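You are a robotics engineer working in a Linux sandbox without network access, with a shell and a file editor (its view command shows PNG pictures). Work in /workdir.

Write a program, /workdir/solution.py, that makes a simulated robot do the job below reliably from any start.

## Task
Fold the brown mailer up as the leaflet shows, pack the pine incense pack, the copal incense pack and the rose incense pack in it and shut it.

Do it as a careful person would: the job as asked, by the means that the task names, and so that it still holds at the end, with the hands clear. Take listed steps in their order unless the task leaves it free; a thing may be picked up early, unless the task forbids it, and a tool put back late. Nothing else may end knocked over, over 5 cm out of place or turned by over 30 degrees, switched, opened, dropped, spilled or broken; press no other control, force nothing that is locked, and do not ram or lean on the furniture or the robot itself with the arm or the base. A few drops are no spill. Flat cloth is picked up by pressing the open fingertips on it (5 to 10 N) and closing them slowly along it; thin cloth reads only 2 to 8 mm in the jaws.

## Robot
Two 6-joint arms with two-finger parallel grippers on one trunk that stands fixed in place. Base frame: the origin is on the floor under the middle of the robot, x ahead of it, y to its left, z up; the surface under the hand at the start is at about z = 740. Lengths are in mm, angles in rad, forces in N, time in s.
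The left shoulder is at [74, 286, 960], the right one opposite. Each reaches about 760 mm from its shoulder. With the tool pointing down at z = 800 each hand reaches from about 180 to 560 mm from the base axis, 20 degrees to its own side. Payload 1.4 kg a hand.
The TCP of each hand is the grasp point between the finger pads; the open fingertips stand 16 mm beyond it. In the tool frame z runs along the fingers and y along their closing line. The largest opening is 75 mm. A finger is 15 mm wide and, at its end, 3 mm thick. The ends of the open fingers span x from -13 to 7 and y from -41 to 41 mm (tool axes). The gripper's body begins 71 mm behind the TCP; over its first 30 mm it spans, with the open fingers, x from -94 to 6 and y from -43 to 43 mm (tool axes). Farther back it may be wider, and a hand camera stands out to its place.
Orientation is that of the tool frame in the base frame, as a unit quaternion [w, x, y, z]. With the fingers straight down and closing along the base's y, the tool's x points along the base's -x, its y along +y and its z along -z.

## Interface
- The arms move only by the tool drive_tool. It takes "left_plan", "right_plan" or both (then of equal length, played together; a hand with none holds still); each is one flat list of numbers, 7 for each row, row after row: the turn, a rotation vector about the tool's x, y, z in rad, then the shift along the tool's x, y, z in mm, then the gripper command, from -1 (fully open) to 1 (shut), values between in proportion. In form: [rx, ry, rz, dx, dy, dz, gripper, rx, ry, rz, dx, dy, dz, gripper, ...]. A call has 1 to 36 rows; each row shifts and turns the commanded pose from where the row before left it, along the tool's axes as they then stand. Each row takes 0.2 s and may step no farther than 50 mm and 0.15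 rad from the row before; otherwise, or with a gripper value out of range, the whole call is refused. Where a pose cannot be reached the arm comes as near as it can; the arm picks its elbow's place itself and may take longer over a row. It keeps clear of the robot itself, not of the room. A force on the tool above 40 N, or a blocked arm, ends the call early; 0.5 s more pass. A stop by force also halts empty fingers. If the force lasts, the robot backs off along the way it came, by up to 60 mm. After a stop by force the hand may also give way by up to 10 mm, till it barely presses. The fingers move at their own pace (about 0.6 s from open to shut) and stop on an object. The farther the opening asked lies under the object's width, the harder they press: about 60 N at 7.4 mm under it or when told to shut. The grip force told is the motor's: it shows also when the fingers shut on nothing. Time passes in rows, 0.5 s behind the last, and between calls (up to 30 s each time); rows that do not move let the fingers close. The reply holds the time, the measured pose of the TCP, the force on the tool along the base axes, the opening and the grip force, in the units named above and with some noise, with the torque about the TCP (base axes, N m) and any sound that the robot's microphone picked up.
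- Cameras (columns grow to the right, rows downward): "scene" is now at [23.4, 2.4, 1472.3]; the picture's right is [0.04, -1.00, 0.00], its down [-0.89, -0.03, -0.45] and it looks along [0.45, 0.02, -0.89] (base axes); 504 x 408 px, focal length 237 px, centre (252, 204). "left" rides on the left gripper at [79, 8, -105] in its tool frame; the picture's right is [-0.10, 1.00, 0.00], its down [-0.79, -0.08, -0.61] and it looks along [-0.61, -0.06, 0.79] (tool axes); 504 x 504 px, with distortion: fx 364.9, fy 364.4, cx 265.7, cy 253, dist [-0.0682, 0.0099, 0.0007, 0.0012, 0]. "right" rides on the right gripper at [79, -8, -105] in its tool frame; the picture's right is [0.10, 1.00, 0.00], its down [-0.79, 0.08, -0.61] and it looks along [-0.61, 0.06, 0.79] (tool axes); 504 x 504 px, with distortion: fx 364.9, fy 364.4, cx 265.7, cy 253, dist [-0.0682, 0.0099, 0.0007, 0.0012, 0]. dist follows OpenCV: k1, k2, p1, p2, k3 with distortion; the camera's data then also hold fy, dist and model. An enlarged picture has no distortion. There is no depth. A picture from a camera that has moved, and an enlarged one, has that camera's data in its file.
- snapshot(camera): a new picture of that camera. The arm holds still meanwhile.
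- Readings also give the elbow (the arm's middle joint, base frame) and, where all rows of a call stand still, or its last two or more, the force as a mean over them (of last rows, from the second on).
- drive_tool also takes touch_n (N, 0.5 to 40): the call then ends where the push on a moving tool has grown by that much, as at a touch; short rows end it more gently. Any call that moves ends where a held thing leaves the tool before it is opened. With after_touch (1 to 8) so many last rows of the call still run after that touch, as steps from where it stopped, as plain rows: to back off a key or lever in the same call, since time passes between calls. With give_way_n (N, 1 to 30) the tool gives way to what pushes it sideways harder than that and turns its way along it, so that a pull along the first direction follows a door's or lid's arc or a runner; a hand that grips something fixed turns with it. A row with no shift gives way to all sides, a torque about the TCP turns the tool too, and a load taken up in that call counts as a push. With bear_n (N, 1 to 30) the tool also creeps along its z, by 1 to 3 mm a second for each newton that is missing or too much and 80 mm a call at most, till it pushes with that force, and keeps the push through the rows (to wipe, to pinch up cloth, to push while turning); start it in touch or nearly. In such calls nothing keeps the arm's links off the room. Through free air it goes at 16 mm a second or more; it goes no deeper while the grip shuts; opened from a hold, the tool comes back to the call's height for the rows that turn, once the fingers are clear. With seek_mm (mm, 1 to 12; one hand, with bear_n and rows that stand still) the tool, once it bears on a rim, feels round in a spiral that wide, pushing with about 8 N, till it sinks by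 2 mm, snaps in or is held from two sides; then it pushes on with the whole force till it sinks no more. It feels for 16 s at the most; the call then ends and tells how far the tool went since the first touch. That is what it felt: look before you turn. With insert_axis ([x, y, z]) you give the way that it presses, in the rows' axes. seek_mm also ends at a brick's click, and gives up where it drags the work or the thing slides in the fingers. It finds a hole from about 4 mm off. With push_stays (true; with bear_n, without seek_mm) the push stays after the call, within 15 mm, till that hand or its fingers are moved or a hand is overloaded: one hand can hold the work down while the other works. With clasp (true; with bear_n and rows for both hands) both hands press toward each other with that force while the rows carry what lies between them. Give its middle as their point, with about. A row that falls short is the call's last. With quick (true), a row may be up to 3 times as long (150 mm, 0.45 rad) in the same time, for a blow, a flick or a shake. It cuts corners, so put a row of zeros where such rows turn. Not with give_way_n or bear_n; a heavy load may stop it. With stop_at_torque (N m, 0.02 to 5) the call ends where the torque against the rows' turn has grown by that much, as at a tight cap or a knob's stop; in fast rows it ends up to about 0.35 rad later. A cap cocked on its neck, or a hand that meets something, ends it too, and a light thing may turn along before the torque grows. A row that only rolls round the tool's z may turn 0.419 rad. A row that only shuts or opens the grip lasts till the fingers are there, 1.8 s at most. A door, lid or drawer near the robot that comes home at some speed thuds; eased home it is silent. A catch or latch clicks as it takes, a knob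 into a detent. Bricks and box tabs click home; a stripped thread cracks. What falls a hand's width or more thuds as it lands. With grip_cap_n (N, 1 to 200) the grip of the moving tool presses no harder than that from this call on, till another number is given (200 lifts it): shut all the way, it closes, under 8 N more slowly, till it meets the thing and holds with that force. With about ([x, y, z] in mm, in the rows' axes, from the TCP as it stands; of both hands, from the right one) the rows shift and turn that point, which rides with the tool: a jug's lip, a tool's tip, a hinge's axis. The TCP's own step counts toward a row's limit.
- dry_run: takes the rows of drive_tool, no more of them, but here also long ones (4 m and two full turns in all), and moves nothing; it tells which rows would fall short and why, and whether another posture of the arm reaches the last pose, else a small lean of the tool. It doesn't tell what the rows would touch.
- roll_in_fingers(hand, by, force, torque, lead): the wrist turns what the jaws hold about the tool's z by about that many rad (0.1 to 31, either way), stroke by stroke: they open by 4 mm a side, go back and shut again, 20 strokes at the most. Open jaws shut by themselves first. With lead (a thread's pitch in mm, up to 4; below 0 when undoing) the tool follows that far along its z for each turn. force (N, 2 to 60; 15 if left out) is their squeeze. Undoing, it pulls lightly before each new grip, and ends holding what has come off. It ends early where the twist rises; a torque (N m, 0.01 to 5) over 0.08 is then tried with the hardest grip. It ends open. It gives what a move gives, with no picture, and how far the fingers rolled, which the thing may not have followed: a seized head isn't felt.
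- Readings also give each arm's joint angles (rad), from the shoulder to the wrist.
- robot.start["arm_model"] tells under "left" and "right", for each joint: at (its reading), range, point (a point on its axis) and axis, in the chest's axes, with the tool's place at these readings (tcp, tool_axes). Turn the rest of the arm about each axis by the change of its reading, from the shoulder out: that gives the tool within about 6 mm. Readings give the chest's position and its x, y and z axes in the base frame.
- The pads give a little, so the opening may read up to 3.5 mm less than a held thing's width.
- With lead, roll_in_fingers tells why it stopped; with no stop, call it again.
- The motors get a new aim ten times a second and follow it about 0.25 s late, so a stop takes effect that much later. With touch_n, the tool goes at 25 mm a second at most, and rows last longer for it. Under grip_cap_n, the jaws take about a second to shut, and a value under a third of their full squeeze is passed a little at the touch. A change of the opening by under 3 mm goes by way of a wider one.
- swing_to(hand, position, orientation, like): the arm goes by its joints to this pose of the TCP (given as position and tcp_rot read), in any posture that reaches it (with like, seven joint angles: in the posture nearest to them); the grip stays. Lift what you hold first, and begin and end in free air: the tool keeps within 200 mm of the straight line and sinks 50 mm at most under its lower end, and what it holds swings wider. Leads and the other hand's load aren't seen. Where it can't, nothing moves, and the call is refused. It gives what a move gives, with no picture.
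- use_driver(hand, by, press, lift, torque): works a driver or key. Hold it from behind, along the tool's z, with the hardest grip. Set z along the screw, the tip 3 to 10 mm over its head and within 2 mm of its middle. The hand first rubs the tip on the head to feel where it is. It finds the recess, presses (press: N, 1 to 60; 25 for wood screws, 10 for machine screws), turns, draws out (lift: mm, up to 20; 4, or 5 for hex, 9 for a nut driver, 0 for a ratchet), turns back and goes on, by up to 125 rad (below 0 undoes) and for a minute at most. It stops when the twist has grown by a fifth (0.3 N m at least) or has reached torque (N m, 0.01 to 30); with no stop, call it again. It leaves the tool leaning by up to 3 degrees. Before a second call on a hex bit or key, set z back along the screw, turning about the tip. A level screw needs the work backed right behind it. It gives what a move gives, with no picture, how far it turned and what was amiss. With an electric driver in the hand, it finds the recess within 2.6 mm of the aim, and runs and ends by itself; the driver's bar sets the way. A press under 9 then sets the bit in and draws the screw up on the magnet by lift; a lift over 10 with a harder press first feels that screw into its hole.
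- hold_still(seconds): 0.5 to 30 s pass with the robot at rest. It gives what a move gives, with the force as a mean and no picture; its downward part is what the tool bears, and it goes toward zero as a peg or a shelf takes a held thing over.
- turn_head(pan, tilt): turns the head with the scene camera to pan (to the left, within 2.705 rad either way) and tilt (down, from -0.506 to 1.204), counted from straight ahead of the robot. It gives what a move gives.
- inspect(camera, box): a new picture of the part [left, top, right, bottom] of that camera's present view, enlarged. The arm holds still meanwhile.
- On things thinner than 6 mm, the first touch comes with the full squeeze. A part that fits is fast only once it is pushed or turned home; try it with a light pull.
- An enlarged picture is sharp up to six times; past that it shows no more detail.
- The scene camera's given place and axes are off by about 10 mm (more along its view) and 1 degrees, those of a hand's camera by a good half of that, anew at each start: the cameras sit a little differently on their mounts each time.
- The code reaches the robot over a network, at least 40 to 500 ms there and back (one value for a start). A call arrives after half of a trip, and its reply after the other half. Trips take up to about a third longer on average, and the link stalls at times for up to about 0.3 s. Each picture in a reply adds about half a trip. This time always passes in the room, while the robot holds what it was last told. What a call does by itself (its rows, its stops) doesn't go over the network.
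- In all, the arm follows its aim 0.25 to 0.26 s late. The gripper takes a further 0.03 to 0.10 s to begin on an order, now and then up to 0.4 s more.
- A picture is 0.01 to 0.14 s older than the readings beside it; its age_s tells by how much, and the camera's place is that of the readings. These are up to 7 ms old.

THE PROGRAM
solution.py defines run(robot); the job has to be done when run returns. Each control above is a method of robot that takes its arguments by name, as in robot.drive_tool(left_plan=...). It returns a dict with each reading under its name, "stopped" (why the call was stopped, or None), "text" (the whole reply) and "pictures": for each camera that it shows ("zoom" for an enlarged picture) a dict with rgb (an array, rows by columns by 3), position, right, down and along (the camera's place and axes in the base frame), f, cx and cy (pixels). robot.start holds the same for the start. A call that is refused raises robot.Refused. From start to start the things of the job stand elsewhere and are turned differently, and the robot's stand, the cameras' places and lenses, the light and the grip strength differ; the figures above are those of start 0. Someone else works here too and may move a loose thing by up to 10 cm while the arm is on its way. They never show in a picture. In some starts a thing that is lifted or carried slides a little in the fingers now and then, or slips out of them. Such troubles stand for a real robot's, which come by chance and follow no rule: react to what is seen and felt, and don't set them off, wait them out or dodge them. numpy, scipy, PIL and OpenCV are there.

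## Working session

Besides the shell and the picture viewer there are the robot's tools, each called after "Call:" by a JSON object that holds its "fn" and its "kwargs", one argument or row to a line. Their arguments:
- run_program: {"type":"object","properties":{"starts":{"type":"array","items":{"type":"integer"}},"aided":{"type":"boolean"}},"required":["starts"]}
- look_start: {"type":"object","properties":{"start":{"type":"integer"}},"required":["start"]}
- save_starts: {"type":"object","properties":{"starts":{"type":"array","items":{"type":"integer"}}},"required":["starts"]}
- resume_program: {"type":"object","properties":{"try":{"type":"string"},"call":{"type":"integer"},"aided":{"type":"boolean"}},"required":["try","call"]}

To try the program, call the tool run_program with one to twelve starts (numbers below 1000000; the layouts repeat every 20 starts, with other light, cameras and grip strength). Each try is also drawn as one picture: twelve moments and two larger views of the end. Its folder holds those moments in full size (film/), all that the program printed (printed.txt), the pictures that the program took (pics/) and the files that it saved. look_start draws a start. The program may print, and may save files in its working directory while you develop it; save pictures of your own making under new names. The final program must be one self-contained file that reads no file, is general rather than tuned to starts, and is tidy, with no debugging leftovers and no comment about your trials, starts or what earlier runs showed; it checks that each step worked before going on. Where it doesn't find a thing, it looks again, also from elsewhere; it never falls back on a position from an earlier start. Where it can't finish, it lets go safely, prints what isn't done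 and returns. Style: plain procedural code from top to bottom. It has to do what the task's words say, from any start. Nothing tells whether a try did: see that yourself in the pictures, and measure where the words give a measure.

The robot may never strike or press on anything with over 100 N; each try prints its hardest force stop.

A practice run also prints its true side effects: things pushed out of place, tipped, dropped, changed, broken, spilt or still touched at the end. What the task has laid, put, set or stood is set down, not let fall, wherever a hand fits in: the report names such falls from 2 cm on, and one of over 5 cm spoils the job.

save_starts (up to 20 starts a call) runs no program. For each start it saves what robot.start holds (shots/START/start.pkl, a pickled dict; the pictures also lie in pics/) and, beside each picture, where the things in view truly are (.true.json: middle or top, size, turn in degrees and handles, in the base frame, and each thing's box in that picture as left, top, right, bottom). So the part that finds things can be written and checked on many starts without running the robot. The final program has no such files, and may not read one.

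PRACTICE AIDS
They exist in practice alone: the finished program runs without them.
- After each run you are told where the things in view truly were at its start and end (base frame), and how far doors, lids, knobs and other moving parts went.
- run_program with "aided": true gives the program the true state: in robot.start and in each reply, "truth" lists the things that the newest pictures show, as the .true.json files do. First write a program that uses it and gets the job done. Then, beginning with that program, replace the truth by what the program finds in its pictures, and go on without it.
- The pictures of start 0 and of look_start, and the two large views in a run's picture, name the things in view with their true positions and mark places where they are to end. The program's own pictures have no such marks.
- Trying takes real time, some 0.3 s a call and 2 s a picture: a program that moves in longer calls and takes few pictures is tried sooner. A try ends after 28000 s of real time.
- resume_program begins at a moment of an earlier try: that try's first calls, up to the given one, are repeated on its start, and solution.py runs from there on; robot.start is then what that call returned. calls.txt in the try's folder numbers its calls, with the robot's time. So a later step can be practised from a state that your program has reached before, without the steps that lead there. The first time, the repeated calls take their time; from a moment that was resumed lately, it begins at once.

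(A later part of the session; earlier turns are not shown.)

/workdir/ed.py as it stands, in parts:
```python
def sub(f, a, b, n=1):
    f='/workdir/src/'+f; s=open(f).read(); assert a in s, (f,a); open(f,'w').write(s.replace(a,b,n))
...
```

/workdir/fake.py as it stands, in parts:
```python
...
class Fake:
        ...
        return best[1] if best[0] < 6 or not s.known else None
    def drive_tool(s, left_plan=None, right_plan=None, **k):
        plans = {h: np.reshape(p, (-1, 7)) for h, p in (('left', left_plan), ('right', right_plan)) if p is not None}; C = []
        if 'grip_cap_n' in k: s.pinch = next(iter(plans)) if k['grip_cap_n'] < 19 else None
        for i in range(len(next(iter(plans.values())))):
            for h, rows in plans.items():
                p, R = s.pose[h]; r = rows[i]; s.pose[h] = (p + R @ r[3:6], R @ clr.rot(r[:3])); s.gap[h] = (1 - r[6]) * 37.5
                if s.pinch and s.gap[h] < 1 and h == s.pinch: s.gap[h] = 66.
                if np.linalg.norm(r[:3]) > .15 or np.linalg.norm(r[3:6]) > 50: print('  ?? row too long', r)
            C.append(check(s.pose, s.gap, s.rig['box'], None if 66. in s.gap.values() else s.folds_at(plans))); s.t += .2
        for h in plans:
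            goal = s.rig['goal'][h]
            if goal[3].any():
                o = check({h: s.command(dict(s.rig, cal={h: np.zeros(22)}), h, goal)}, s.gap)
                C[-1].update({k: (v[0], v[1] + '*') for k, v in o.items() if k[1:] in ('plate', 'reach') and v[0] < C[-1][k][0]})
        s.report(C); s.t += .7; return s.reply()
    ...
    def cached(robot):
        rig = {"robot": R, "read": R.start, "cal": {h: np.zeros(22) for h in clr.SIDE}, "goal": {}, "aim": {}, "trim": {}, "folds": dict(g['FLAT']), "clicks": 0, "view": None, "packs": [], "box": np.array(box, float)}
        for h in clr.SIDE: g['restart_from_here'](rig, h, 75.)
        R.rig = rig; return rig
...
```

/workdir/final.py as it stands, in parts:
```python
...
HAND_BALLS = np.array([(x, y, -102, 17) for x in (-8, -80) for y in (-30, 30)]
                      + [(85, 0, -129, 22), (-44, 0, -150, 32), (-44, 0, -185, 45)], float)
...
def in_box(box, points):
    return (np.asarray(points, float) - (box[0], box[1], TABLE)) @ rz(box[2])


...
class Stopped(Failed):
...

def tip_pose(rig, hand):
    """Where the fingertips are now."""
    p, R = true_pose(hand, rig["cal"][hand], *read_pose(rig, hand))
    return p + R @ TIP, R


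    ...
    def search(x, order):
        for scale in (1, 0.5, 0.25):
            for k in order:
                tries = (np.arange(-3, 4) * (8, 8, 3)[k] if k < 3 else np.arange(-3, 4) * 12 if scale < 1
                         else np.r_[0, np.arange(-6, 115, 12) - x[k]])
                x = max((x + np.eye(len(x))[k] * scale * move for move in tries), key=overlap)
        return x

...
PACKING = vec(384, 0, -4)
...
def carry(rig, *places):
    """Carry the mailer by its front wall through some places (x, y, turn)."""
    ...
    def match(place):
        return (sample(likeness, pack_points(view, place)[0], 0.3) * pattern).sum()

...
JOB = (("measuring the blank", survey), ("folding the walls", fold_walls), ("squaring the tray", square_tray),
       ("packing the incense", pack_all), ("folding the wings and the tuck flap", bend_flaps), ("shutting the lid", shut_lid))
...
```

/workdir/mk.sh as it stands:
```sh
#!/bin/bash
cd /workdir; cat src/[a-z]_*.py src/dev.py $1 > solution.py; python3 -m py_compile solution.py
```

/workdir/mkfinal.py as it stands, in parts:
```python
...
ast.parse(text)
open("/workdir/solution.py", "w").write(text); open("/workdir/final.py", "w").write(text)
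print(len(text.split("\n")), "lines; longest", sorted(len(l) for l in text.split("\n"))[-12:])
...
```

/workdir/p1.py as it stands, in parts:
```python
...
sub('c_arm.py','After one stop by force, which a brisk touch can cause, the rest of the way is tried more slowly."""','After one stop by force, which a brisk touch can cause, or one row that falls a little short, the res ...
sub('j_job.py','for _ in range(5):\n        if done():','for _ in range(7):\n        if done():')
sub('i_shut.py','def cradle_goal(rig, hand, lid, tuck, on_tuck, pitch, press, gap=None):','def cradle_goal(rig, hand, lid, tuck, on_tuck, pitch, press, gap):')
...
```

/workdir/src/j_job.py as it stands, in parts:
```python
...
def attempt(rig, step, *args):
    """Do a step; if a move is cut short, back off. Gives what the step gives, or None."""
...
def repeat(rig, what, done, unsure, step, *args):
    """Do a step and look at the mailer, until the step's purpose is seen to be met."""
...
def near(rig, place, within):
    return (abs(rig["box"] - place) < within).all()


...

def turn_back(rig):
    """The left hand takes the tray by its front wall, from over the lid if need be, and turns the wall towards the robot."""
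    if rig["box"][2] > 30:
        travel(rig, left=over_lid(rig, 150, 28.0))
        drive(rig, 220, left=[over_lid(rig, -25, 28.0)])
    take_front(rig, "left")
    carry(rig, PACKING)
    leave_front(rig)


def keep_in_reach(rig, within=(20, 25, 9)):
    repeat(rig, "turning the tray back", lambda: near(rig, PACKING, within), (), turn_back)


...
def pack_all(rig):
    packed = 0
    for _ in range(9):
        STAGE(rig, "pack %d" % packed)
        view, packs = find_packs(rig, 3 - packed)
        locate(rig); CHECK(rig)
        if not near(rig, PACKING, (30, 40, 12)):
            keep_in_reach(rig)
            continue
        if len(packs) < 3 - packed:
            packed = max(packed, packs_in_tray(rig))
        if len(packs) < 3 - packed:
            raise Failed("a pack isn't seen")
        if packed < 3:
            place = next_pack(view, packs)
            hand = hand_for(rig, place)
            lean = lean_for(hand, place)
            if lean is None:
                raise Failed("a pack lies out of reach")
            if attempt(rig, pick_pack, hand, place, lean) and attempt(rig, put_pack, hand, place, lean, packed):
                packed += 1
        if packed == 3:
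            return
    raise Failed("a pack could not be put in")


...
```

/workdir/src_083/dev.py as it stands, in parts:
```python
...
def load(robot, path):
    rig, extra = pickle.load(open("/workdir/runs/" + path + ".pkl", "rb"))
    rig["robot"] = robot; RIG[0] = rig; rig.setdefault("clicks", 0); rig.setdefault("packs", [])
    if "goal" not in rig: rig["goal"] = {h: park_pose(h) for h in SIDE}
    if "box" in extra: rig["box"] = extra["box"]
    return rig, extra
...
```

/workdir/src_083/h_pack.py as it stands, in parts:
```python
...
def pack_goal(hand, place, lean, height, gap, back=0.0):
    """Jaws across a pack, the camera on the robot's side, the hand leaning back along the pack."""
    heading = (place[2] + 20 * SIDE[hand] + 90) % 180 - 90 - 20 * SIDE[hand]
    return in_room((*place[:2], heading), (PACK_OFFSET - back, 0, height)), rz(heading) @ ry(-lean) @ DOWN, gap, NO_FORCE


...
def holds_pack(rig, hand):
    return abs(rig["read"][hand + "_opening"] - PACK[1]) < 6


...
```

```bash
cd /workdir && python3 - <<'E'
import pickle, runpy, numpy as np, re
g = runpy.run_path('/workdir/final.py')
np.set_printoptions(precision=1, suppress=True, linewidth=200)
rig = pickle.load(open('runs/083_start268/s359.pkl','rb'))[0]
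log = pickle.load(open('runs/083_start268/log.pkl','rb'))
for k, r, aim, goal, box, live in log:
    if not 722 < r['time'] < 818: continue
    h = 'right' if 'right_plan' in k else 'left'
    rig['read'] = r; p, R = g['tip_pose'](rig, h)
    print("%.0f" % r['time'], h[0], len(k[h+'_plan'])//7, g['in_box'](box, goal[h][0]), g['in_box'](box, p), r[h+'_opening'], r[h+'_force'], r['stopped'] or '', re.sub(r" (L|R)[a-zA-Z]+=[-0-9.]+", "", live))
E
python3 mont.py 083_start268 411_zoom 413_right 422_right 429_zoom; sed -n 1,28p src/h_pack.py; sed -n 44,75p src/h_pack.py
```

```text
729 l 10 [-149.3  365.6   90. ] [-151.1  368.    93.7] 55.8 [0.5, 0.0, 1.2]  Lfe=89.4 | 385 5 741 yaw -93 tilt 0
731 l 3 [-116.9  387.1   30. ] [-120.6  389.    35.4] 55.8 [-0.9, -1.4, 1.1]  Lfe=89.4 | 385 5 741 yaw -93 tilt 0
732 l 1 [-116.9  387.1   30. ] [-118.7  389.9   31.8] 55.8 [-3.3, -1.3, 1.5]  Lfe=89.4 | 385 5 741 yaw -93 tilt 0
734 l 2 [-116.9  387.1    4. ] [-115.7  391.6    6. ] 55.8 [0.5, -0.9, 1.8]  Lfe=89.4 | 385 5 741 yaw -93 tilt 0
737 l 2 [-116.9  387.1    4. ] [-117.5  390.2    4.4] 35.6 [0.5, -0.4, -0.4]  Lfe=89.4 | 385 5 741 yaw -93 tilt 0
739 l 6 [-116.9  387.1   70. ] [-118.5  389.5   68. ] 35.6 [-1.2, 0.4, -1.0]  Lfe=89.4 | 385 5 741 yaw -93 tilt 0
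740 l 2 [-116.9  387.1  100. ] [-118.4  388.8   98.3] 35.6 [-1.0, -0.2, -1.1]  Lfe=89.4 | 385 5 741 yaw -93 tilt 0
745 l 19 [-66. 270. 108.] [-70.2 272.7 106.5] 35.6 [2.4, -0.1, -1.0]  Lbe=89.4 | 385 5 741 yaw -93 tilt 0
749 l 10 [-26. -11. 108.] [-29.8  -8.1  99.8] 35.6 [-4.1, 5.5, -0.4]  B=90.0 F=84.8 | 385 5 741 yaw -93 tilt 0
750 l 1 [-26. -11. 108.] [-27.7 -11.2 104.4] 35.6 [-1.7, 2.5, -0.5]  B=90.0 F=84.8 | 385 5 741 yaw -93 tilt 0
752 l 6 [  5. -11.  18.] [ 3.9 -8.4 19. ] 35.6 [-0.7, -0.6, 0.2]  B=89.9 F=79.7 | 382 5 741 yaw -93 tilt 0
754 l 2 [  5. -11.  18.] [ 5.2 -8.9 19. ] 42.8 [0.1, -0.6, 0.7]  B=89.9 F=79.6 | 379 5 741 yaw -94 tilt 0
758 l 14 [-74.6 189.  124. ] [-74.8 188.  126.3] 42.8 [2.1, -3.0, -1.0]  F=79.6 | 379 5 741 yaw -94 tilt 0
760 r 10 [ -69.8 -436.9  220. ] [ -67.9 -438.   213.1] 74.7 [0.4, 0.0, -0.3]  Rt=79.2 | 379 5 741 yaw -94 tilt 0
766 r 7 [ -57.7 -283.3   90. ] [ -51.8 -282.7   85.7] 56.4 [-4.4, 0.4, 0.7]  Rbe=89.4 | 379 5 741 yaw -94 tilt 0
769 r 3 [ -18.2 -279.7   30. ] [ -16.5 -278.2   24.9] 56.4 [-1.4, 1.1, 1.8]  Rbe=89.4 | 379 5 741 yaw -94 tilt 0
770 r 1 [ -18.2 -279.7   30. ] [ -16.7 -280.    26.2] 56.4 [0.0, 0.4, -1.4]  Rbe=89.4 | 379 5 741 yaw -94 tilt 0
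771 r 2 [ -18.2 -279.7    4. ] [ -13.7 -279.9    4.4] 56.4 [-0.5, 0.0, 2.8]  Rbe=89.4 | 379 5 741 yaw -94 tilt 0
776 r 2 [ -18.2 -279.7    4. ] [ -15.4 -280.1    2.8] 0.0 [0.3, -0.3, 0.7]  Rbe=89.4 | 379 5 741 yaw -94 tilt 0
779 r 8 [ -18.2 -279.7   70. ] [ -17.7 -281.5   65.2] 55.8 [0.0, 0.0, -1.2]  Rbe=89.4 | 379 5 741 yaw -94 tilt 0
782 r 7 [ -57.9 -437.   220. ] [ -59.2 -436.4  210.5] 75.0 [0.8, 1.1, -1.1]  Rt=79.2 | 379 5 741 yaw -94 tilt 0
789 r 10 [ -41.4 -207.6   90. ] [ -40.2 -206.9   85.3] 57.0 [-1.3, -0.6, 0.0]  B=89.9 F=79.6 | 379 5 741 yaw -94 tilt 0
791 r 3 [  -0.8 -203.5   30. ] [   7.3 -201.    26.1] 57.0 [-1.4, -1.4, 0.7]  B=89.8 F=79.6 | 403 10 786 yaw -97 tilt 71
792 r 1 [  -0.8 -203.5   30. ] [  -0.6 -204.    26.4] 57.0 [2.6, 0.8, -0.8]  B=89.8 F=79.6 | 411 8 788 yaw -97 tilt 81
794 r 2 [  -0.8 -203.5    4. ] [   0.2 -204.7    4.6] 57.0 [-0.2, -0.6, 2.1]  B=89.8 F=79.6 | 411 8 788 yaw -97 tilt 81
797 r 2 [  -0.8 -203.5    4. ] [  -1.5 -205.3    3.7] 35.6 [-3.0, -1.9, 1.1]  B=89.8 F=79.6 | 411 8 788 yaw -97 tilt 81
799 r 6 [  -0.8 -203.5   70. ] [  -5.  -204.7   65.1] 35.6 [-0.2, -0.5, -1.1]  B=89.8 F=79.6 | 411 8 788 yaw -97 tilt 81
801 r 4 [  -0.8 -290.   100. ] [  -2.7 -291.3   95.7] 35.6 [3.0, 1.0, -1.7]  Rbe=89.4 | 411 8 788 yaw -97 tilt 81
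804 r 13 [ -61.9 -270.   108. ] [ -60.2 -271.1  101.2] 35.6 [2.6, -0.2, 0.0]  Rbe=89.4 | 411 8 788 yaw -97 tilt 81
808 r 10 [-21.9   9.  108. ] [-25.    9.9 102.9] 35.6 [-4.4, -6.4, -1.1]  B=89.7 F=79.6 | 411 8 788 yaw -97 tilt 81
810 r 1 [-21.9   9.  108. ] [-22.    9.5 105.4] 35.6 [2.1, 3.5, -0.6]  B=89.7 F=79.6 | 411 8 788 yaw -97 tilt 81
811 r 5 [ 5.  9. 30.] [ 6.9  7.9 30.1] 35.6 [-4.2, -4.6, -0.3]  B=89.7 F=79.6 | 411 8 788 yaw -97 tilt 81
813 r 2 [ 5.  9. 30.] [ 8.1  9.9 30.3] 42.5 [-0.8, -0.1, 0.5]  B=89.7 F=79.6 | 412 8 788 yaw -97 tilt 83
817 r 13 [ -70.5 -191.   124. ] [ -68.2 -191.8  121.3] 42.5 [2.1, 2.8, -0.2]  B=89.7 F=79.6 | 411 8 788 yaw -97 tilt 81


# ---------------------------------------------------------------- moving packs

PACK_GRIP = 14.0
PACK_OFFSET = 10.0
PACK_GAP = 56.0


def pack_goal(hand, place, lean, height, gap, back=0.0):
    """Jaws across a pack, the camera on the robot's side, the hand leaning back along the pack."""
    heading = (place[2] + 20 * SIDE[hand] + 90) % 180 - 90 - 20 * SIDE[hand]
    return in_room((*place[:2], heading), (PACK_OFFSET - back, 0, height)), rz(heading) @ ry(-lean) @ DOWN, gap, NO_FORCE


def lean_for(hand, *places):
    """The least lean with which a hand reaches packs at all these places; None if there is none."""
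    for lean in sorted(range(-24, 52, 4), key=abs):
        if all(reachable(hand, pack_goal(hand, place, lean, height, 0.0)) for place in places for height in (4, 95)):
            return lean


def off_plate(place):
    """A pack's place, moved ahead as far as it takes to lift it past the robot's plate."""
    return place + (max(186 + PACK[0] / 2 * abs(cos(place[2])) + PACK[1] / 2 * abs(sin(place[2])) - place[0], 0), 0, 0)


def holds_pack(rig, hand):
        place = seen
    else:
        return False
    drive(rig, 160, **{hand: [pack_goal(hand, seen, lean, 30, PACK_GAP)]})
    settle(rig, hand)
    drive(rig, 100, **{hand: [pack_goal(hand, seen, lean, 4, PACK_GAP)]})
    grip(rig, hand, 0.0, PACK_GRIP)
    gap = 0.0 if holds_pack(rig, hand) else PACK_GAP
    drive(rig, 140, pause=1, **{hand: [pack_goal(hand, at, lean, height, gap)
                                       for at, height in ((seen, 4), (seen, 30), (off_plate(seen), 36), (off_plate(seen), 70))]})
    return holds_pack(rig, hand)


def lay_pack(rig, hand, place, lean):
    drive(rig, 180, **{hand: [pack_goal(hand, at, lean, height, 0.0)
                              for at, height in ((off_plate(place), 60), (off_plate(place), 34), (place, 28))]})
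    settle(rig, hand)
    drive(rig, 80, **{hand: [pack_goal(hand, place, lean, 4, 0.0)]})
    grip(rig, hand, 50.0)
    drive(rig, 180, **{hand: [pack_goal(hand, place, lean, 90, 50.0)]})
    rig["packs"].append(place)


def move_pack(rig, hand, place, target):
    lean = lean_for(hand, place, target)
    if lean is not None and pick_pack(rig, hand, place, lean):
        lay_pack(rig, hand, target, lean)
        return True


def patch(place, *outline):
    """The cells of the table's plan inside an outline that is given in a place's axes."""
```

View /tmp/a.png

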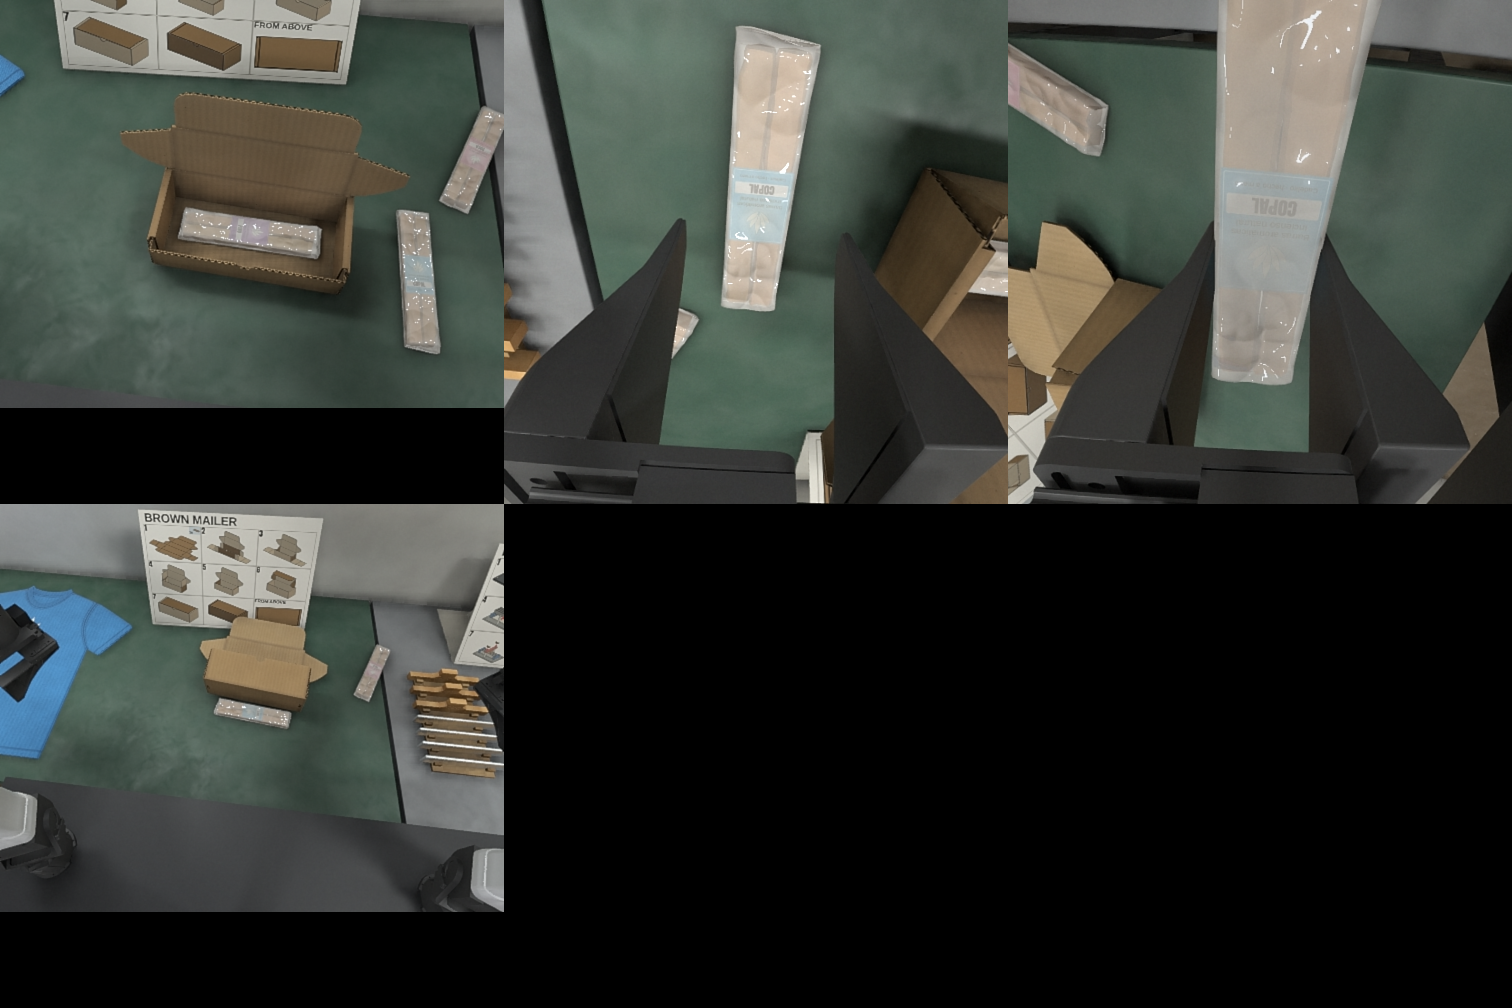

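```bash
cd /workdir && cat > /tmp/p.py <<'E'
from ed import *
sub('h_pack.py','''def off_plate(place):''','''def clears_tray(box, hand, place, lean):
    """Whether a hand that picks a pack up keeps off the tray and off its upright lid and wings."""
    goals = [pack_goal(hand, place, lean, height, 0.0, back) for height, back in ((90, 40), (30, 0), (4, 0), (95, 0))]
    balls = np.array([in_box(box, tip + HAND_BALLS[:, :3] @ R.T) for tip, R, _, _ in goals])
    return all((np.linalg.norm(np.maximum(abs(balls - middle) - half, 0), axis=-1) > HAND_BALLS[:, 3] + 6).all()
               for middle, half in (((50, 0, 150), (13, 168, 80)), ((-4, 0, 50), (56, 120, 50))))


def off_plate(place):''')
sub('h_pack.py','''            break
        place = seen
''','''            break
        if rig["folds"]["back"] > 70 and not clears_tray(rig["box"], hand, seen, lean):
            return False
        place = seen
''')
sub('j_job.py','def turn_back(rig):','def turn_back(rig, place):')
sub('j_job.py','    carry(rig, PACKING)\n','    carry(rig, place)\n')
sub('j_job.py','''def keep_in_reach(rig, within=(20, 25, 9)):
    repeat(rig, "turning the tray back", lambda: near(rig, PACKING, within), (), turn_back)''',
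'''def keep_in_reach(rig, within=(20, 25, 9), place=PACKING):
    repeat(rig, "putting the tray in place", lambda: near(rig, place, within), (), turn_back, place)''')
sub('j_job.py','''    packed = 0
    for _ in range(9):''','''    packed, stand = 0, PACKING
    for _ in range(13):''')
sub('j_job.py','''        if not near(rig, PACKING, (30, 40, 12)):
            keep_in_reach(rig)
''','''        if not near(rig, stand, (30, 40, 12)):
            keep_in_reach(rig, place=stand)
''')
sub('j_job.py','''            if attempt(rig, pick_pack, hand, place, lean) and''','''            aside = [PACKING - (0, way * np.sign(place[1] - rig["box"][1]), 0) for way in (0, 30, 55, 80)]
            aside = [box for box in aside if clears_tray(box, hand, place, lean) and not near(rig, box, (20, 14, 9))]
            if aside and not clears_tray(rig["box"], hand, place, lean):
                stand = aside[0]
                keep_in_reach(rig, (20, 14, 9), stand)
            elif attempt(rig, pick_pack, hand, place, lean) and''')
E
PYTHONPATH=. python3 /tmp/p.py && python3 mkfinal.py && grep -n "def hand_for" -A6 final.py && grep -n "def pack_all" -A34 final.py && python3 - <<'E'
import glob, re, runpy, numpy as np
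g = runpy.run_path('/workdir/final.py'); np.set_printoptions(precision=0, suppress=True)
print(g['PANELS']['left wing'][3])
num = lambda s: np.array(s.split(), float); n = 0
for f in sorted(glob.glob('/workdir/runs/07[5-9]_start*/debug.txt')+glob.glob('/workdir/runs/08*_start*/debug.txt')):
    on = False
    for l in open(f):
        if l.startswith("=="): on = l.startswith("== pack")
        m = re.search(r"mine \[(.*?)\]", l)
        if m: box = num(m.group(1))
        m = re.match(r"\s+pack \[(.*?)\] (-?\d+)", l)
        if m and on:
            place, lean = num(m.group(1)), int(m.group(2)); hand = g['hand_for']({"box": box}, place); n += 1
            if not g['clears_tray'](box, hand, place, lean):
                print(f[14:26], box, place, lean, hand, [w for w in (0,30,55,80) if g['clears_tray'](g['PACKING'] - (0, w*np.sign(place[1]-box[1]), 0), hand, place, lean)])
print(n)
for hand, s in (("left",1),("right",-1)):
  for y in (-80,0,80):
    rig={"box":g['vec'](384,y,-4),"along":20}
    print(hand,y,["%.2f"%g['reach_margin'](hand,q[0]-q[1]@g['TIP'],q[1]) for lv in (-8,0,16) for q in (g['in_tray'](rig,hand,lv,-10,18), g['above'](g['in_tray'](rig,hand,lv,-10,18),108))], "%.2f"%g['reach_margin']("left",g['front_grip'](rig)[0]-g['front_grip'](rig)[1]@g['TIP'],g['front_grip'](rig)[1]))
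E
sed -n 60,110p fake.py | cut -c1-220 | grep -n "pack\|argv"
```

```text
2170 lines; longest [134, 134, 134, 134, 134, 135, 136, 137, 137, 138, 139, 139]
undefined set()
1633:def hand_for(rig, place):
1634-    return "left" if place[1] > rig["box"][1] else "right"
1635-
1636-
1637-def pack_moves(rig, packs, taken, room, thrifty):
1638-    """The moves that take the packs out of the working room, in their order; None if they find no place."""
1639-    if not packs:
2064:def pack_all(rig):
2065-    packed, stand = 0, PACKING
2066-    for _ in range(13):
2067-        view, packs = find_packs(rig, 3 - packed)
2068-        locate(rig)
2069-        if not near(rig, stand, (30, 40, 12)):
2070-            keep_in_reach(rig, place=stand)
2071-            continue
2072-        if len(packs) < 3 - packed:
2073-            packed = max(packed, packs_in_tray(rig))
2074-        if len(packs) < 3 - packed:
2075-            raise Failed("a pack isn't seen")
2076-        if packed < 3:
2077-            place = next_pack(view, packs)
2078-            hand = hand_for(rig, place)
2079-            lean = lean_for(hand, place)
2080-            if lean is None:
2081-                raise Failed("a pack lies out of reach")
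2082-            aside = [PACKING - (0, way * np.sign(place[1] - rig["box"][1]), 0) for way in (0, 30, 55, 80)]
2083-            aside = [box for box in aside if clears_tray(box, hand, place, lean) and not near(rig, box, (20, 14, 9))]
2084-            if aside and not clears_tray(rig["box"], hand, place, lean):
2085-                stand = aside[0]
2086-                keep_in_reach(rig, (20, 14, 9), stand)
2087-            elif attempt(rig, pick_pack, hand, place, lean) and attempt(rig, put_pack, hand, place, lean, packed):
2088-                packed += 1
2089-        if packed == 3:
2090-            return
2091-    raise Failed("a pack could not be put in")
2092-
2093-
2094-def bend_flaps(rig):
2095-    folds = rig["folds"]
2096-    review(rig)
2097-    keep_in_reach(rig)
2098-    for side in ("right", "left"):
[(121.5, 102), (121.5, 110), (124.5, 117), (132.5, 133.5), (144.5, 149.5), (160, 164), (182, 164), (203.5, 102)]
078_start174 [467. -79. -10.] [385.   5.  86.] 0 left []
078_start174 [477. -84. -11.] [ 494. -274.   -1.] 0 right [0, 30, 55, 80]
078_start174 [477. -84. -11.] [ 520. -271.   -0.] 0 right [0, 30, 55, 80]
083_start268 [379.   2.  -4.] [ 353. -202.    0.] 0 right [30, 55, 80]
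222
left -80 ['0.23', '-0.04', '0.61', '0.52', '1.06', '1.00'] 0.56
left 0 ['0.81', '0.54', '1.01', '0.76', '1.18', '1.09'] 0.79
left 80 ['1.05', '0.75', '1.13', '0.92', '0.90', '0.85'] 0.94
right -80 ['0.96', '0.66', '1.14', '0.85', '0.93', '0.87'] 0.56
right 0 ['0.70', '0.42', '0.93', '0.68', '1.21', '1.10'] 0.79
right 80 ['-0.21', '-0.21', '0.48', '0.40', '1.01', '0.97'] 0.94
50:        rig = {"robot": R, "read": R.start, "cal": {h: np.zeros(22) for h in clr.SIDE}, "goal": {}, "aim": {}, "trim": {}, "folds": dict(g['FLAT']), "clicks": 0, "view": None, "packs": [], "box": np.array(box, float)}
```

```bash
cd /workdir && cat > ef2.py <<'E'
_ct = clears_tray
def clears_tray(box, hand, place, lean): return (hand == "left" or box[1] > 50) and _ct(box, hand, place, lean)
def main(robot):
    rig = cached(robot)
    for _, stage in JOB[1:]: stage(rig)
E
./mk.sh ef2.py && python3 fake.py 300 -20 0 0 2>&1 | sed -n '/== pack 0/,$p' | cut -c1-150 | head -60; python3 mkfinal.py; cp -r src src_084; cp final.py final_084.py; cmp solution.py final_084.py
```

```text
== pack 0 414
== putting the tray in place 415
  ?? grip:613 take_front:1342 | lpanel 3 j5/tuck @0/2
  ?? keep_front:1291 take_front:1344 | lpanel 3 j5/tuck @0/4
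  ?? keep_front:1291 carry:1363 | lpanel -1 j5/tuck @1/4
  ?? leave_front:1351 turn_back:2085 | lpanel -1 j5/tuck @2/6
== pack 0 439
== pack 1 464
== pack 2 489
== putting the tray in place 518
  ?? take_front:1341 turn_back:2083 | lpanel -2 j5/tuck @2/3
  ?? grip:613 take_front:1342 | lpanel -2 j5/tuck @0/2
  ?? keep_front:1291 take_front:1344 | lpanel -1 j5/tuck @0/4
  ?? carry:1360 turn_back:2084 | lpanel -1 j5/tuck @0/9
  ?? keep_front:1291 carry:1363 | lpanel 3 j5/tuck @1/4
  ?? leave_front:1351 turn_back:2085 | lpanel 3 j5/tuck @0/6
== tops 542
  ?? travel:635 press_side:1763 | rpanel 1 rail/tuck @9/13
== folding the right wing 564
  ?? fold_wing:1815 with_front_held:1785 | rpanel 2 finger45/right wing @3/4
  ?? grip:613 fold_wing:1816 | rpanel 2 rail/right wing @0/2
  ?? fold_wing:1818 with_front_held:1785 | rpanel 2 finger45/right wing @0/6
== folding the left wing 595
  ?? travel:635 fold_wing:1811 | lreach -2 J4 @14/15
  ?? fold_wing:1812 with_front_held:1785 | lreach -2 J4 @0/1
  ?? fold_wing:1815 with_front_held:1785 | lpanel 2 finger52/tuck @3/4
  ?? grip:613 fold_wing:1816 | lpanel 2 rail/left wing @0/2
  ?? fold_wing:1818 with_front_held:1785 | lpanel 2 finger45/left wing @0/6
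  ?? fold_wing:1821 with_front_held:1785 | lreach 3 J6 @1/2
  ?? with_front_held:1787 attempt:1956 | lreach 3 J6 @0/9
  ?? stand_aside:1008 review:1964 | lreach 3 J6 @0/2
== folding the tuck flap 625
  ?? fold_tuck:1845 with_front_held:1785 | lreach 5 J5 @2/10
  ?? fold_tuck:1845 with_front_held:1785 | lreach -15 J4 @8/10
with_front_held was cut short: the tuck flap has slipped from the jaws
  ?? back_off:1947 attempt:1960 | lreach -53 J4 @3/6
  ?? stand_aside:1008 review:1964 | lreach -67 J4 @0/3
  ?? travel:635 stand_aside:1009 | lreach -31 J4 @0/25
== folding the tuck flap 660
  ?? fold_tuck:1845 with_front_held:1785 | lreach 5 J5 @2/10
  ?? fold_tuck:1845 with_front_held:1785 | lreach -15 J4 @8/10
with_front_held was cut short: the tuck flap has slipped from the jaws
  ?? back_off:1947 attempt:1960 | lreach -53 J4 @3/6
  ?? stand_aside:1008 review:1964 | lreach -67 J4 @0/3
  ?? travel:635 stand_aside:1009 | lreach -31 J4 @0/25
== folding the tuck flap 694
  ?? fold_tuck:1845 with_front_held:1785 | lreach 5 J5 @2/10
  ?? fold_tuck:1845 with_front_held:1785 | lreach -15 J4 @8/10
with_front_held was cut short: the tuck flap has slipped from the jaws
  ?? back_off:1947 attempt:1960 | lreach -53 J4 @3/6
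  ?? stand_aside:1008 review:1964 | lreach -67 J4 @0/3
  ?? travel:635 stand_aside:1009 | lreach -31 J4 @0/25
== folding the tuck flap 729
  ?? fold_tuck:1845 with_front_held:1785 | lreach 5 J5 @2/10
  ?? fold_tuck:1845 with_front_held:1785 | lreach -15 J4 @8/10
with_front_held was cut short: the tuck flap has slipped from the jaws
  ?? back_off:1947 attempt:1960 | lreach -53 J4 @3/6
  ?? stand_aside:1008 review:1964 | lreach -67 J4 @0/3
  ?? travel:635 stand_aside:1009 | lreach -31 J4 @0/25
Traceback (most recent call last):
2170 lines; longest [134, 134, 134, 134, 134, 135, 136, 137, 137, 138, 139, 139]
undefined set()
```

Call:
{"fn": "run_program", "kwargs": {
  "starts": [272,273,274,275,276,277,278,279,281,284,286,288]
}}

```text
start 272: the program ran to its end; ended at 981 s after 515 calls; force stops 0; side effects: none; picture: runs/084_start272/film.png
truly, at the start (base frame, mm): brown mailer middle [238.0, -99.0, 741.0], turned -86.0 degrees; pine incense pack middle [351.0, 266.0, 748.0], turned -86.0 degrees; brown mailer inside top [242.0, -99.0, 743.0], turned -86.0 degrees; copal incense pack middle [463.0, -284.0, 748.0], turned -71.0 degrees; rose incense pack middle [450.0, -368.0, 748.0], turned -91.0 degrees; brown mailer left back ear middle [309.0, 38.0, 741.0], turned to 0.0 degrees (shut 90.0, open 0.0); brown mailer right wall top middle [252.0, -286.0, 741.0], turned to -0.0 degrees (shut 90.0, open 0.0); brown mailer right inner wall middle [255.0, -324.0, 741.0], turned to -0.0 degrees (shut 90.0, open 0.0); brown mailer left outer wall middle [227.0, 50.0, 741.0], turned to -0.0 degrees (shut 90.0, open 0.0); brown mailer right outer wall middle [249.0, -248.0, 741.0], turned to -0.0 degrees (shut 90.0, open 0.0); brown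 mailer right back ear middle [329.0, -223.0, 741.0], turned to 0.0 degrees (shut 90.0, open 0.0); brown mailer left wall top middle [224.0, 88.0, 741.0], turned to -0.0 degrees (shut 90.0, open 0.0); brown mailer back wall middle [321.0, -93.0, 741.0], turned to -0.0 degrees (shut 90.0, open 0.0); brown mailer left lid wing middle [391.0, 41.0, 741.0], turned to 0.0 degrees (shut 90.0, open 0.0); brown mailer left inner wall middle [221.0, 126.0, 741.0], turned to -0.0 degrees (shut 90.0, open 0.0); brown mailer right lid wing middle [410.0, -214.0, 741.0], turned to 0.0 degrees (shut 90.0, open 0.0)
truly, at the end (base frame, mm): brown mailer middle [379.0, -5.0, 741.0], turned -93.0 degrees; pine incense pack middle [386.0, -11.0, 751.0], turned 176.0 degrees; mould wall middle [327.0, -555.0, 763.0], turned -90.0 degrees; mould wall middle [296.0, -555.0, 763.0], turned -90.0 degrees; mould wall middle [358.0, -555.0, 763.0], turned -90.0 degrees; brown mailer right wall top middle [372.0, -115.0, 813.0], turned to 86.1 degrees (shut 90.0, open 0.0); mould wall middle [265.0, -555.0, 763.0], turned -90.0 degrees; rammer middle [396.0, -555.0, 771.0], turned -90.0 degrees; brown mailer left wall top middle [385.0, 105.0, 813.0], turned to 88.6 degrees (shut 90.0, open 0.0); parts rack middle [370.0, -555.0, 749.0], turned -90.0 degrees; brown mailer right outer wall middle [372.0, -118.0, 777.0], turned to 89.6 degrees (shut 90.0, open 0.0); brown mailer right front ear middle [343.0, -113.0, 777.0], turned to 89.4 degrees (shut 90.0, open 0.0); brown mailer left front ear middle [356.0, 107.0, 777.0], turned to 89.4 degrees (shut 90.0, open 0.0); brown mailer right inner wall middle [372.0, -111.0, 778.0], turned to 93.3 degrees (shut 90.0, open 0.0); brown mailer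 left outer wall middle [385.0, 109.0, 777.0], turned to 89.6 degrees (shut 90.0, open 0.0); rammer middle [436.0, -555.0, 771.0], turned -90.0 degrees
truly, parts that move: brown mailer left back ear turns from 90 (shut) to 0 (open) degrees: 0 at the start, -1.7 to 119.8 on the way, 89.5 at the end; brown mailer right wall top turns from 90 (shut) to 0 (open) degrees: -0 at the start, -3 to 87.1 on the way, 86.1 at the end; brown mailer right inner wall turns from 90 (shut) to 0 (open) degrees: -0 at the start, -0 to 142.1 on the way, 93.3 at the end; brown mailer left outer wall turns from 90 (shut) to 0 (open) degrees: -0 at the start, -0.2 to 90.1 on the way, 89.6 at the end; brown mailer right outer wall turns from 90 (shut) to 0 (open) degrees: -0 at the start, -0.2 to 90.1 on the way, 89.6 at the end; brown mailer right back ear turns from 90 (shut) to 0 (open) degrees: 0 at the start, 0 to 117 on the way, 89.4 at the end; brown mailer left wall top turns from 90 (shut) to 0 (open) degrees: -0 at the start, -1.8 to 89.3 on the way, 88.6 at the end; brown mailer back wall turns from 90 (shut) to 0 (open) degrees: -0 at the start, -0.5 to 106.7 on the way, 91 at the end
The mailer is folded, packed and shut.

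start 273: the program ran to its end; ended at 1057 s after 515 calls; force stops 1, the hardest at 40 N; side effects: none; picture: runs/084_start273/film.png
truly, at the start (base frame, mm): brown mailer middle [332.0, -113.0, 741.0], turned -110.0 degrees; pine incense pack middle [321.0, 211.0, 748.0], turned -79.0 degrees; brown mailer inside top [336.0, -114.0, 743.0], turned -110.0 degrees; copal incense pack middle [483.0, -364.0, 748.0], turned -94.0 degrees; rose incense pack middle [507.0, -431.0, 748.0], turned 93.0 degrees; mould wall middle [315.0, -605.0, 763.0], turned -90.0 degrees; brown mailer left front ear middle [302.0, 38.0, 741.0], turned to -0.0 degrees (shut 90.0, open 0.0); mould wall middle [346.0, -605.0, 763.0], turned -90.0 degrees; brown mailer front wall middle [255.0, -84.0, 741.0], turned to -0.0 degrees (shut 90.0, open 0.0); brown mailer left outer wall middle [384.0, 27.0, 741.0], turned to -0.0 degrees (shut 90.0, open 0.0); mould wall middle [377.0, -605.0, 763.0], turned -90.0 degrees; brown mailer left wall top middle [398.0, 63.0, 741.0], turned to -0.0 degrees (shut 90.0, open 0.0); mould wall middle [408.0, -605.0, 763.0], turned -90.0 degrees; brown mailer left inner wall middle [411.0, 99.0, 741.0], turned to -0.0 degrees (shut 90.0, open 0.0); brown mailer left back ear middle [454.0, -19.0, 741.0], turned to 0.0 degrees (shut 90.0, open 0.0); parts rack middle [420.0, -605.0, 749.0], turned -90.0 degrees
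truly, at the end (base frame, mm): brown mailer middle [391.0, 2.0, 741.0], turned -95.0 degrees; pine incense pack middle [398.0, -5.0, 751.0], turned 177.0 degrees; brown mailer right wall top middle [382.0, -107.0, 813.0], turned to 87.9 degrees (shut 90.0, open 0.0); brown mailer left wall top middle [401.0, 112.0, 813.0], turned to 88.6 degrees (shut 90.0, open 0.0); blue t-shirt middle [489.0, 490.0, 742.0], its own corners (two of the hem, then the upper outer ends) [[229.0, 672.0, 742.0], [229.0, 308.0, 743.0], [616.0, 215.0, 743.0], [616.0, 765.0, 743.0]], the middle of its top edge [713.0, 490.0, 742.0], 100% lying open; brown mailer left front ear middle [371.0, 115.0, 777.0], turned to 89.4 degrees (shut 90.0, open 0.0); brown mailer right outer wall middle [382.0, -111.0, 777.0], turned to 89.6 degrees (shut 90.0, open 0.0); brown mailer right front ear middle [353.0, -105.0, 777.0], turned to 89.4 degrees (shut 90.0, open 0.0); brown mailer left outer wall middle [401.0, 116.0, 777.0], turned to 89.6 degrees (shut 90.0, open 0.0); brown mailer right inner wall middle [382.0, -104.0, 778.0], turned to 91.5 degrees (shut 90.0, open 0.0); brown mailer right lid wing middle [386.0, -98.0, 785.0], turned to 93.8 degrees (shut 90.0, open 0.0); brown mailer left inner wall middle [400.0, 109.0, 778.0], turned to 90.8 degrees (shut 90.0, open 0.0); brown mailer left lid wing middle [402.0, 102.0, 785.0], turned to 94.1 degrees (shut 90.0, open 0.0); mould wall middle [315.0, -605.0, 763.0], turned -90.0 degrees; mould wall middle [346.0, -605.0, 763.0], turned -90.0 degrees; mould wall middle [377.0, -605.0, 763.0], turned -90.0 degrees
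truly, parts that move: brown mailer left front ear turns from 90 (shut) to 0 (open) degrees: -0 at the start, -1.8 to 119.9 on the way, 89.4 at the end; brown mailer front wall turns from 90 (shut) to 0 (open) degrees: -0 at the start, -0 to 110.8 on the way, 85.6 at the end; brown mailer left outer wall turns from 90 (shut) to 0 (open) degrees: -0 at the start, -0.2 to 90.2 on the way, 89.6 at the end; brown mailer left wall top turns from 90 (shut) to 0 (open) degrees: -0 at the start, -1.6 to 90.7 on the way, 88.6 at the end; brown mailer left inner wall turns from 90 (shut) to 0 (open) degrees: -0 at the start, -0.5 to 142.9 on the way, 90.8 at the end; brown mailer left back ear turns from 90 (shut) to 0 (open) degrees: 0 at the start, -0.6 to 124.4 on the way, 89.4 at the end; brown mailer right inner wall turns from 90 (shut) to 0 (open) degrees: -0 at the start, -0 to 142.1 on the way, 91.5 at the end; brown mailer right wall top turns from 90 (shut) to 0 (open) degrees: -0 at the start, -1.5 to 90.9 on the way, 87.9 at the end
The mailer is folded, packed and shut.

start 274: the program ran to its end; ended at 1032 s after 505 calls; force stops 1, the hardest at 40 N; side effects: none; picture: runs/084_start274/film.png
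truly, at the start (base frame, mm): brown mailer middle [305.0, 37.0, 741.0], turned -86.0 degrees; pine incense pack middle [346.0, 356.0, 748.0], turned -111.0 degrees; brown mailer inside top [309.0, 37.0, 743.0], turned -86.0 degrees; copal incense pack middle [481.0, -186.0, 748.0], turned -91.0 degrees; rose incense pack middle [399.0, -271.0, 748.0], turned -93.0 degrees; brown mailer front wall middle [223.0, 31.0, 741.0], turned to -0.0 degrees (shut 90.0, open 0.0); brown mailer right front ear middle [234.0, -99.0, 741.0], turned to -0.0 degrees (shut 90.0, open 0.0); brown mailer right outer wall middle [316.0, -111.0, 741.0], turned to -0.0 degrees (shut 90.0, open 0.0); brown mailer left front ear middle [215.0, 162.0, 741.0], turned to -0.0 degrees (shut 90.0, open 0.0); brown mailer right wall top middle [319.0, -150.0, 741.0], turned to -0.0 degrees (shut 90.0, open 0.0); brown mailer left outer wall middle [294.0, 186.0, 741.0], turned to -0.0 degrees (shut 90.0, open 0.0); brown mailer right inner wall middle [322.0, -188.0, 741.0], turned to -0.0 degrees (shut 90.0, open 0.0); brown mailer back wall middle [388.0, 43.0, 741.0], turned to -0.0 degrees (shut 90.0, open 0.0); brown mailer right back ear middle [396.0, -87.0, 741.0], turned to 0.0 degrees (shut 90.0, open 0.0); brown mailer left wall top middle [292.0, 224.0, 741.0], turned to -0.0 degrees (shut 90.0, open 0.0); brown mailer left back ear middle [377.0, 174.0, 741.0], turned to 0.0 degrees (shut 90.0, open 0.0)
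truly, at the end (base frame, mm): brown mailer middle [377.0, -7.0, 741.0], turned -94.0 degrees; pine incense pack middle [383.0, -7.0, 751.0], turned 175.0 degrees; mould wall middle [327.0, -455.0, 763.0], turned -90.0 degrees; mould wall middle [296.0, -455.0, 763.0], turned -90.0 degrees; mould wall middle [358.0, -455.0, 763.0], turned -90.0 degrees; mould wall middle [265.0, -455.0, 763.0], turned -90.0 degrees; rammer middle [396.0, -455.0, 771.0], turned -90.0 degrees; parts rack middle [370.0, -455.0, 749.0], turned -90.0 degrees; rammer middle [436.0, -455.0, 771.0], turned -90.0 degrees; rammer middle [476.0, -455.0, 771.0], turned -90.0 degrees; brown mailer right wall top middle [370.0, -117.0, 813.0], turned to 88.0 degrees (shut 90.0, open 0.0); brown mailer left wall top middle [384.0, 103.0, 813.0], turned to 86.4 degrees (shut 90.0, open 0.0); brown mailer left front ear middle [353.0, 105.0, 778.0], turned to 89.4 degrees (shut 90.0, open 0.0); brown mailer right outer wall middle [370.0, -120.0, 777.0], turned to 89.6 degrees (shut 90.0, open 0.0); brown mailer right front ear middle [339.0, -115.0, 778.0], turned to 89.3 degrees (shut 90.0, open 0.0); brown mailer left outer wall middle [384.0, 106.0, 777.0], turned to 89.6 degrees (shut 90.0, open 0.0)
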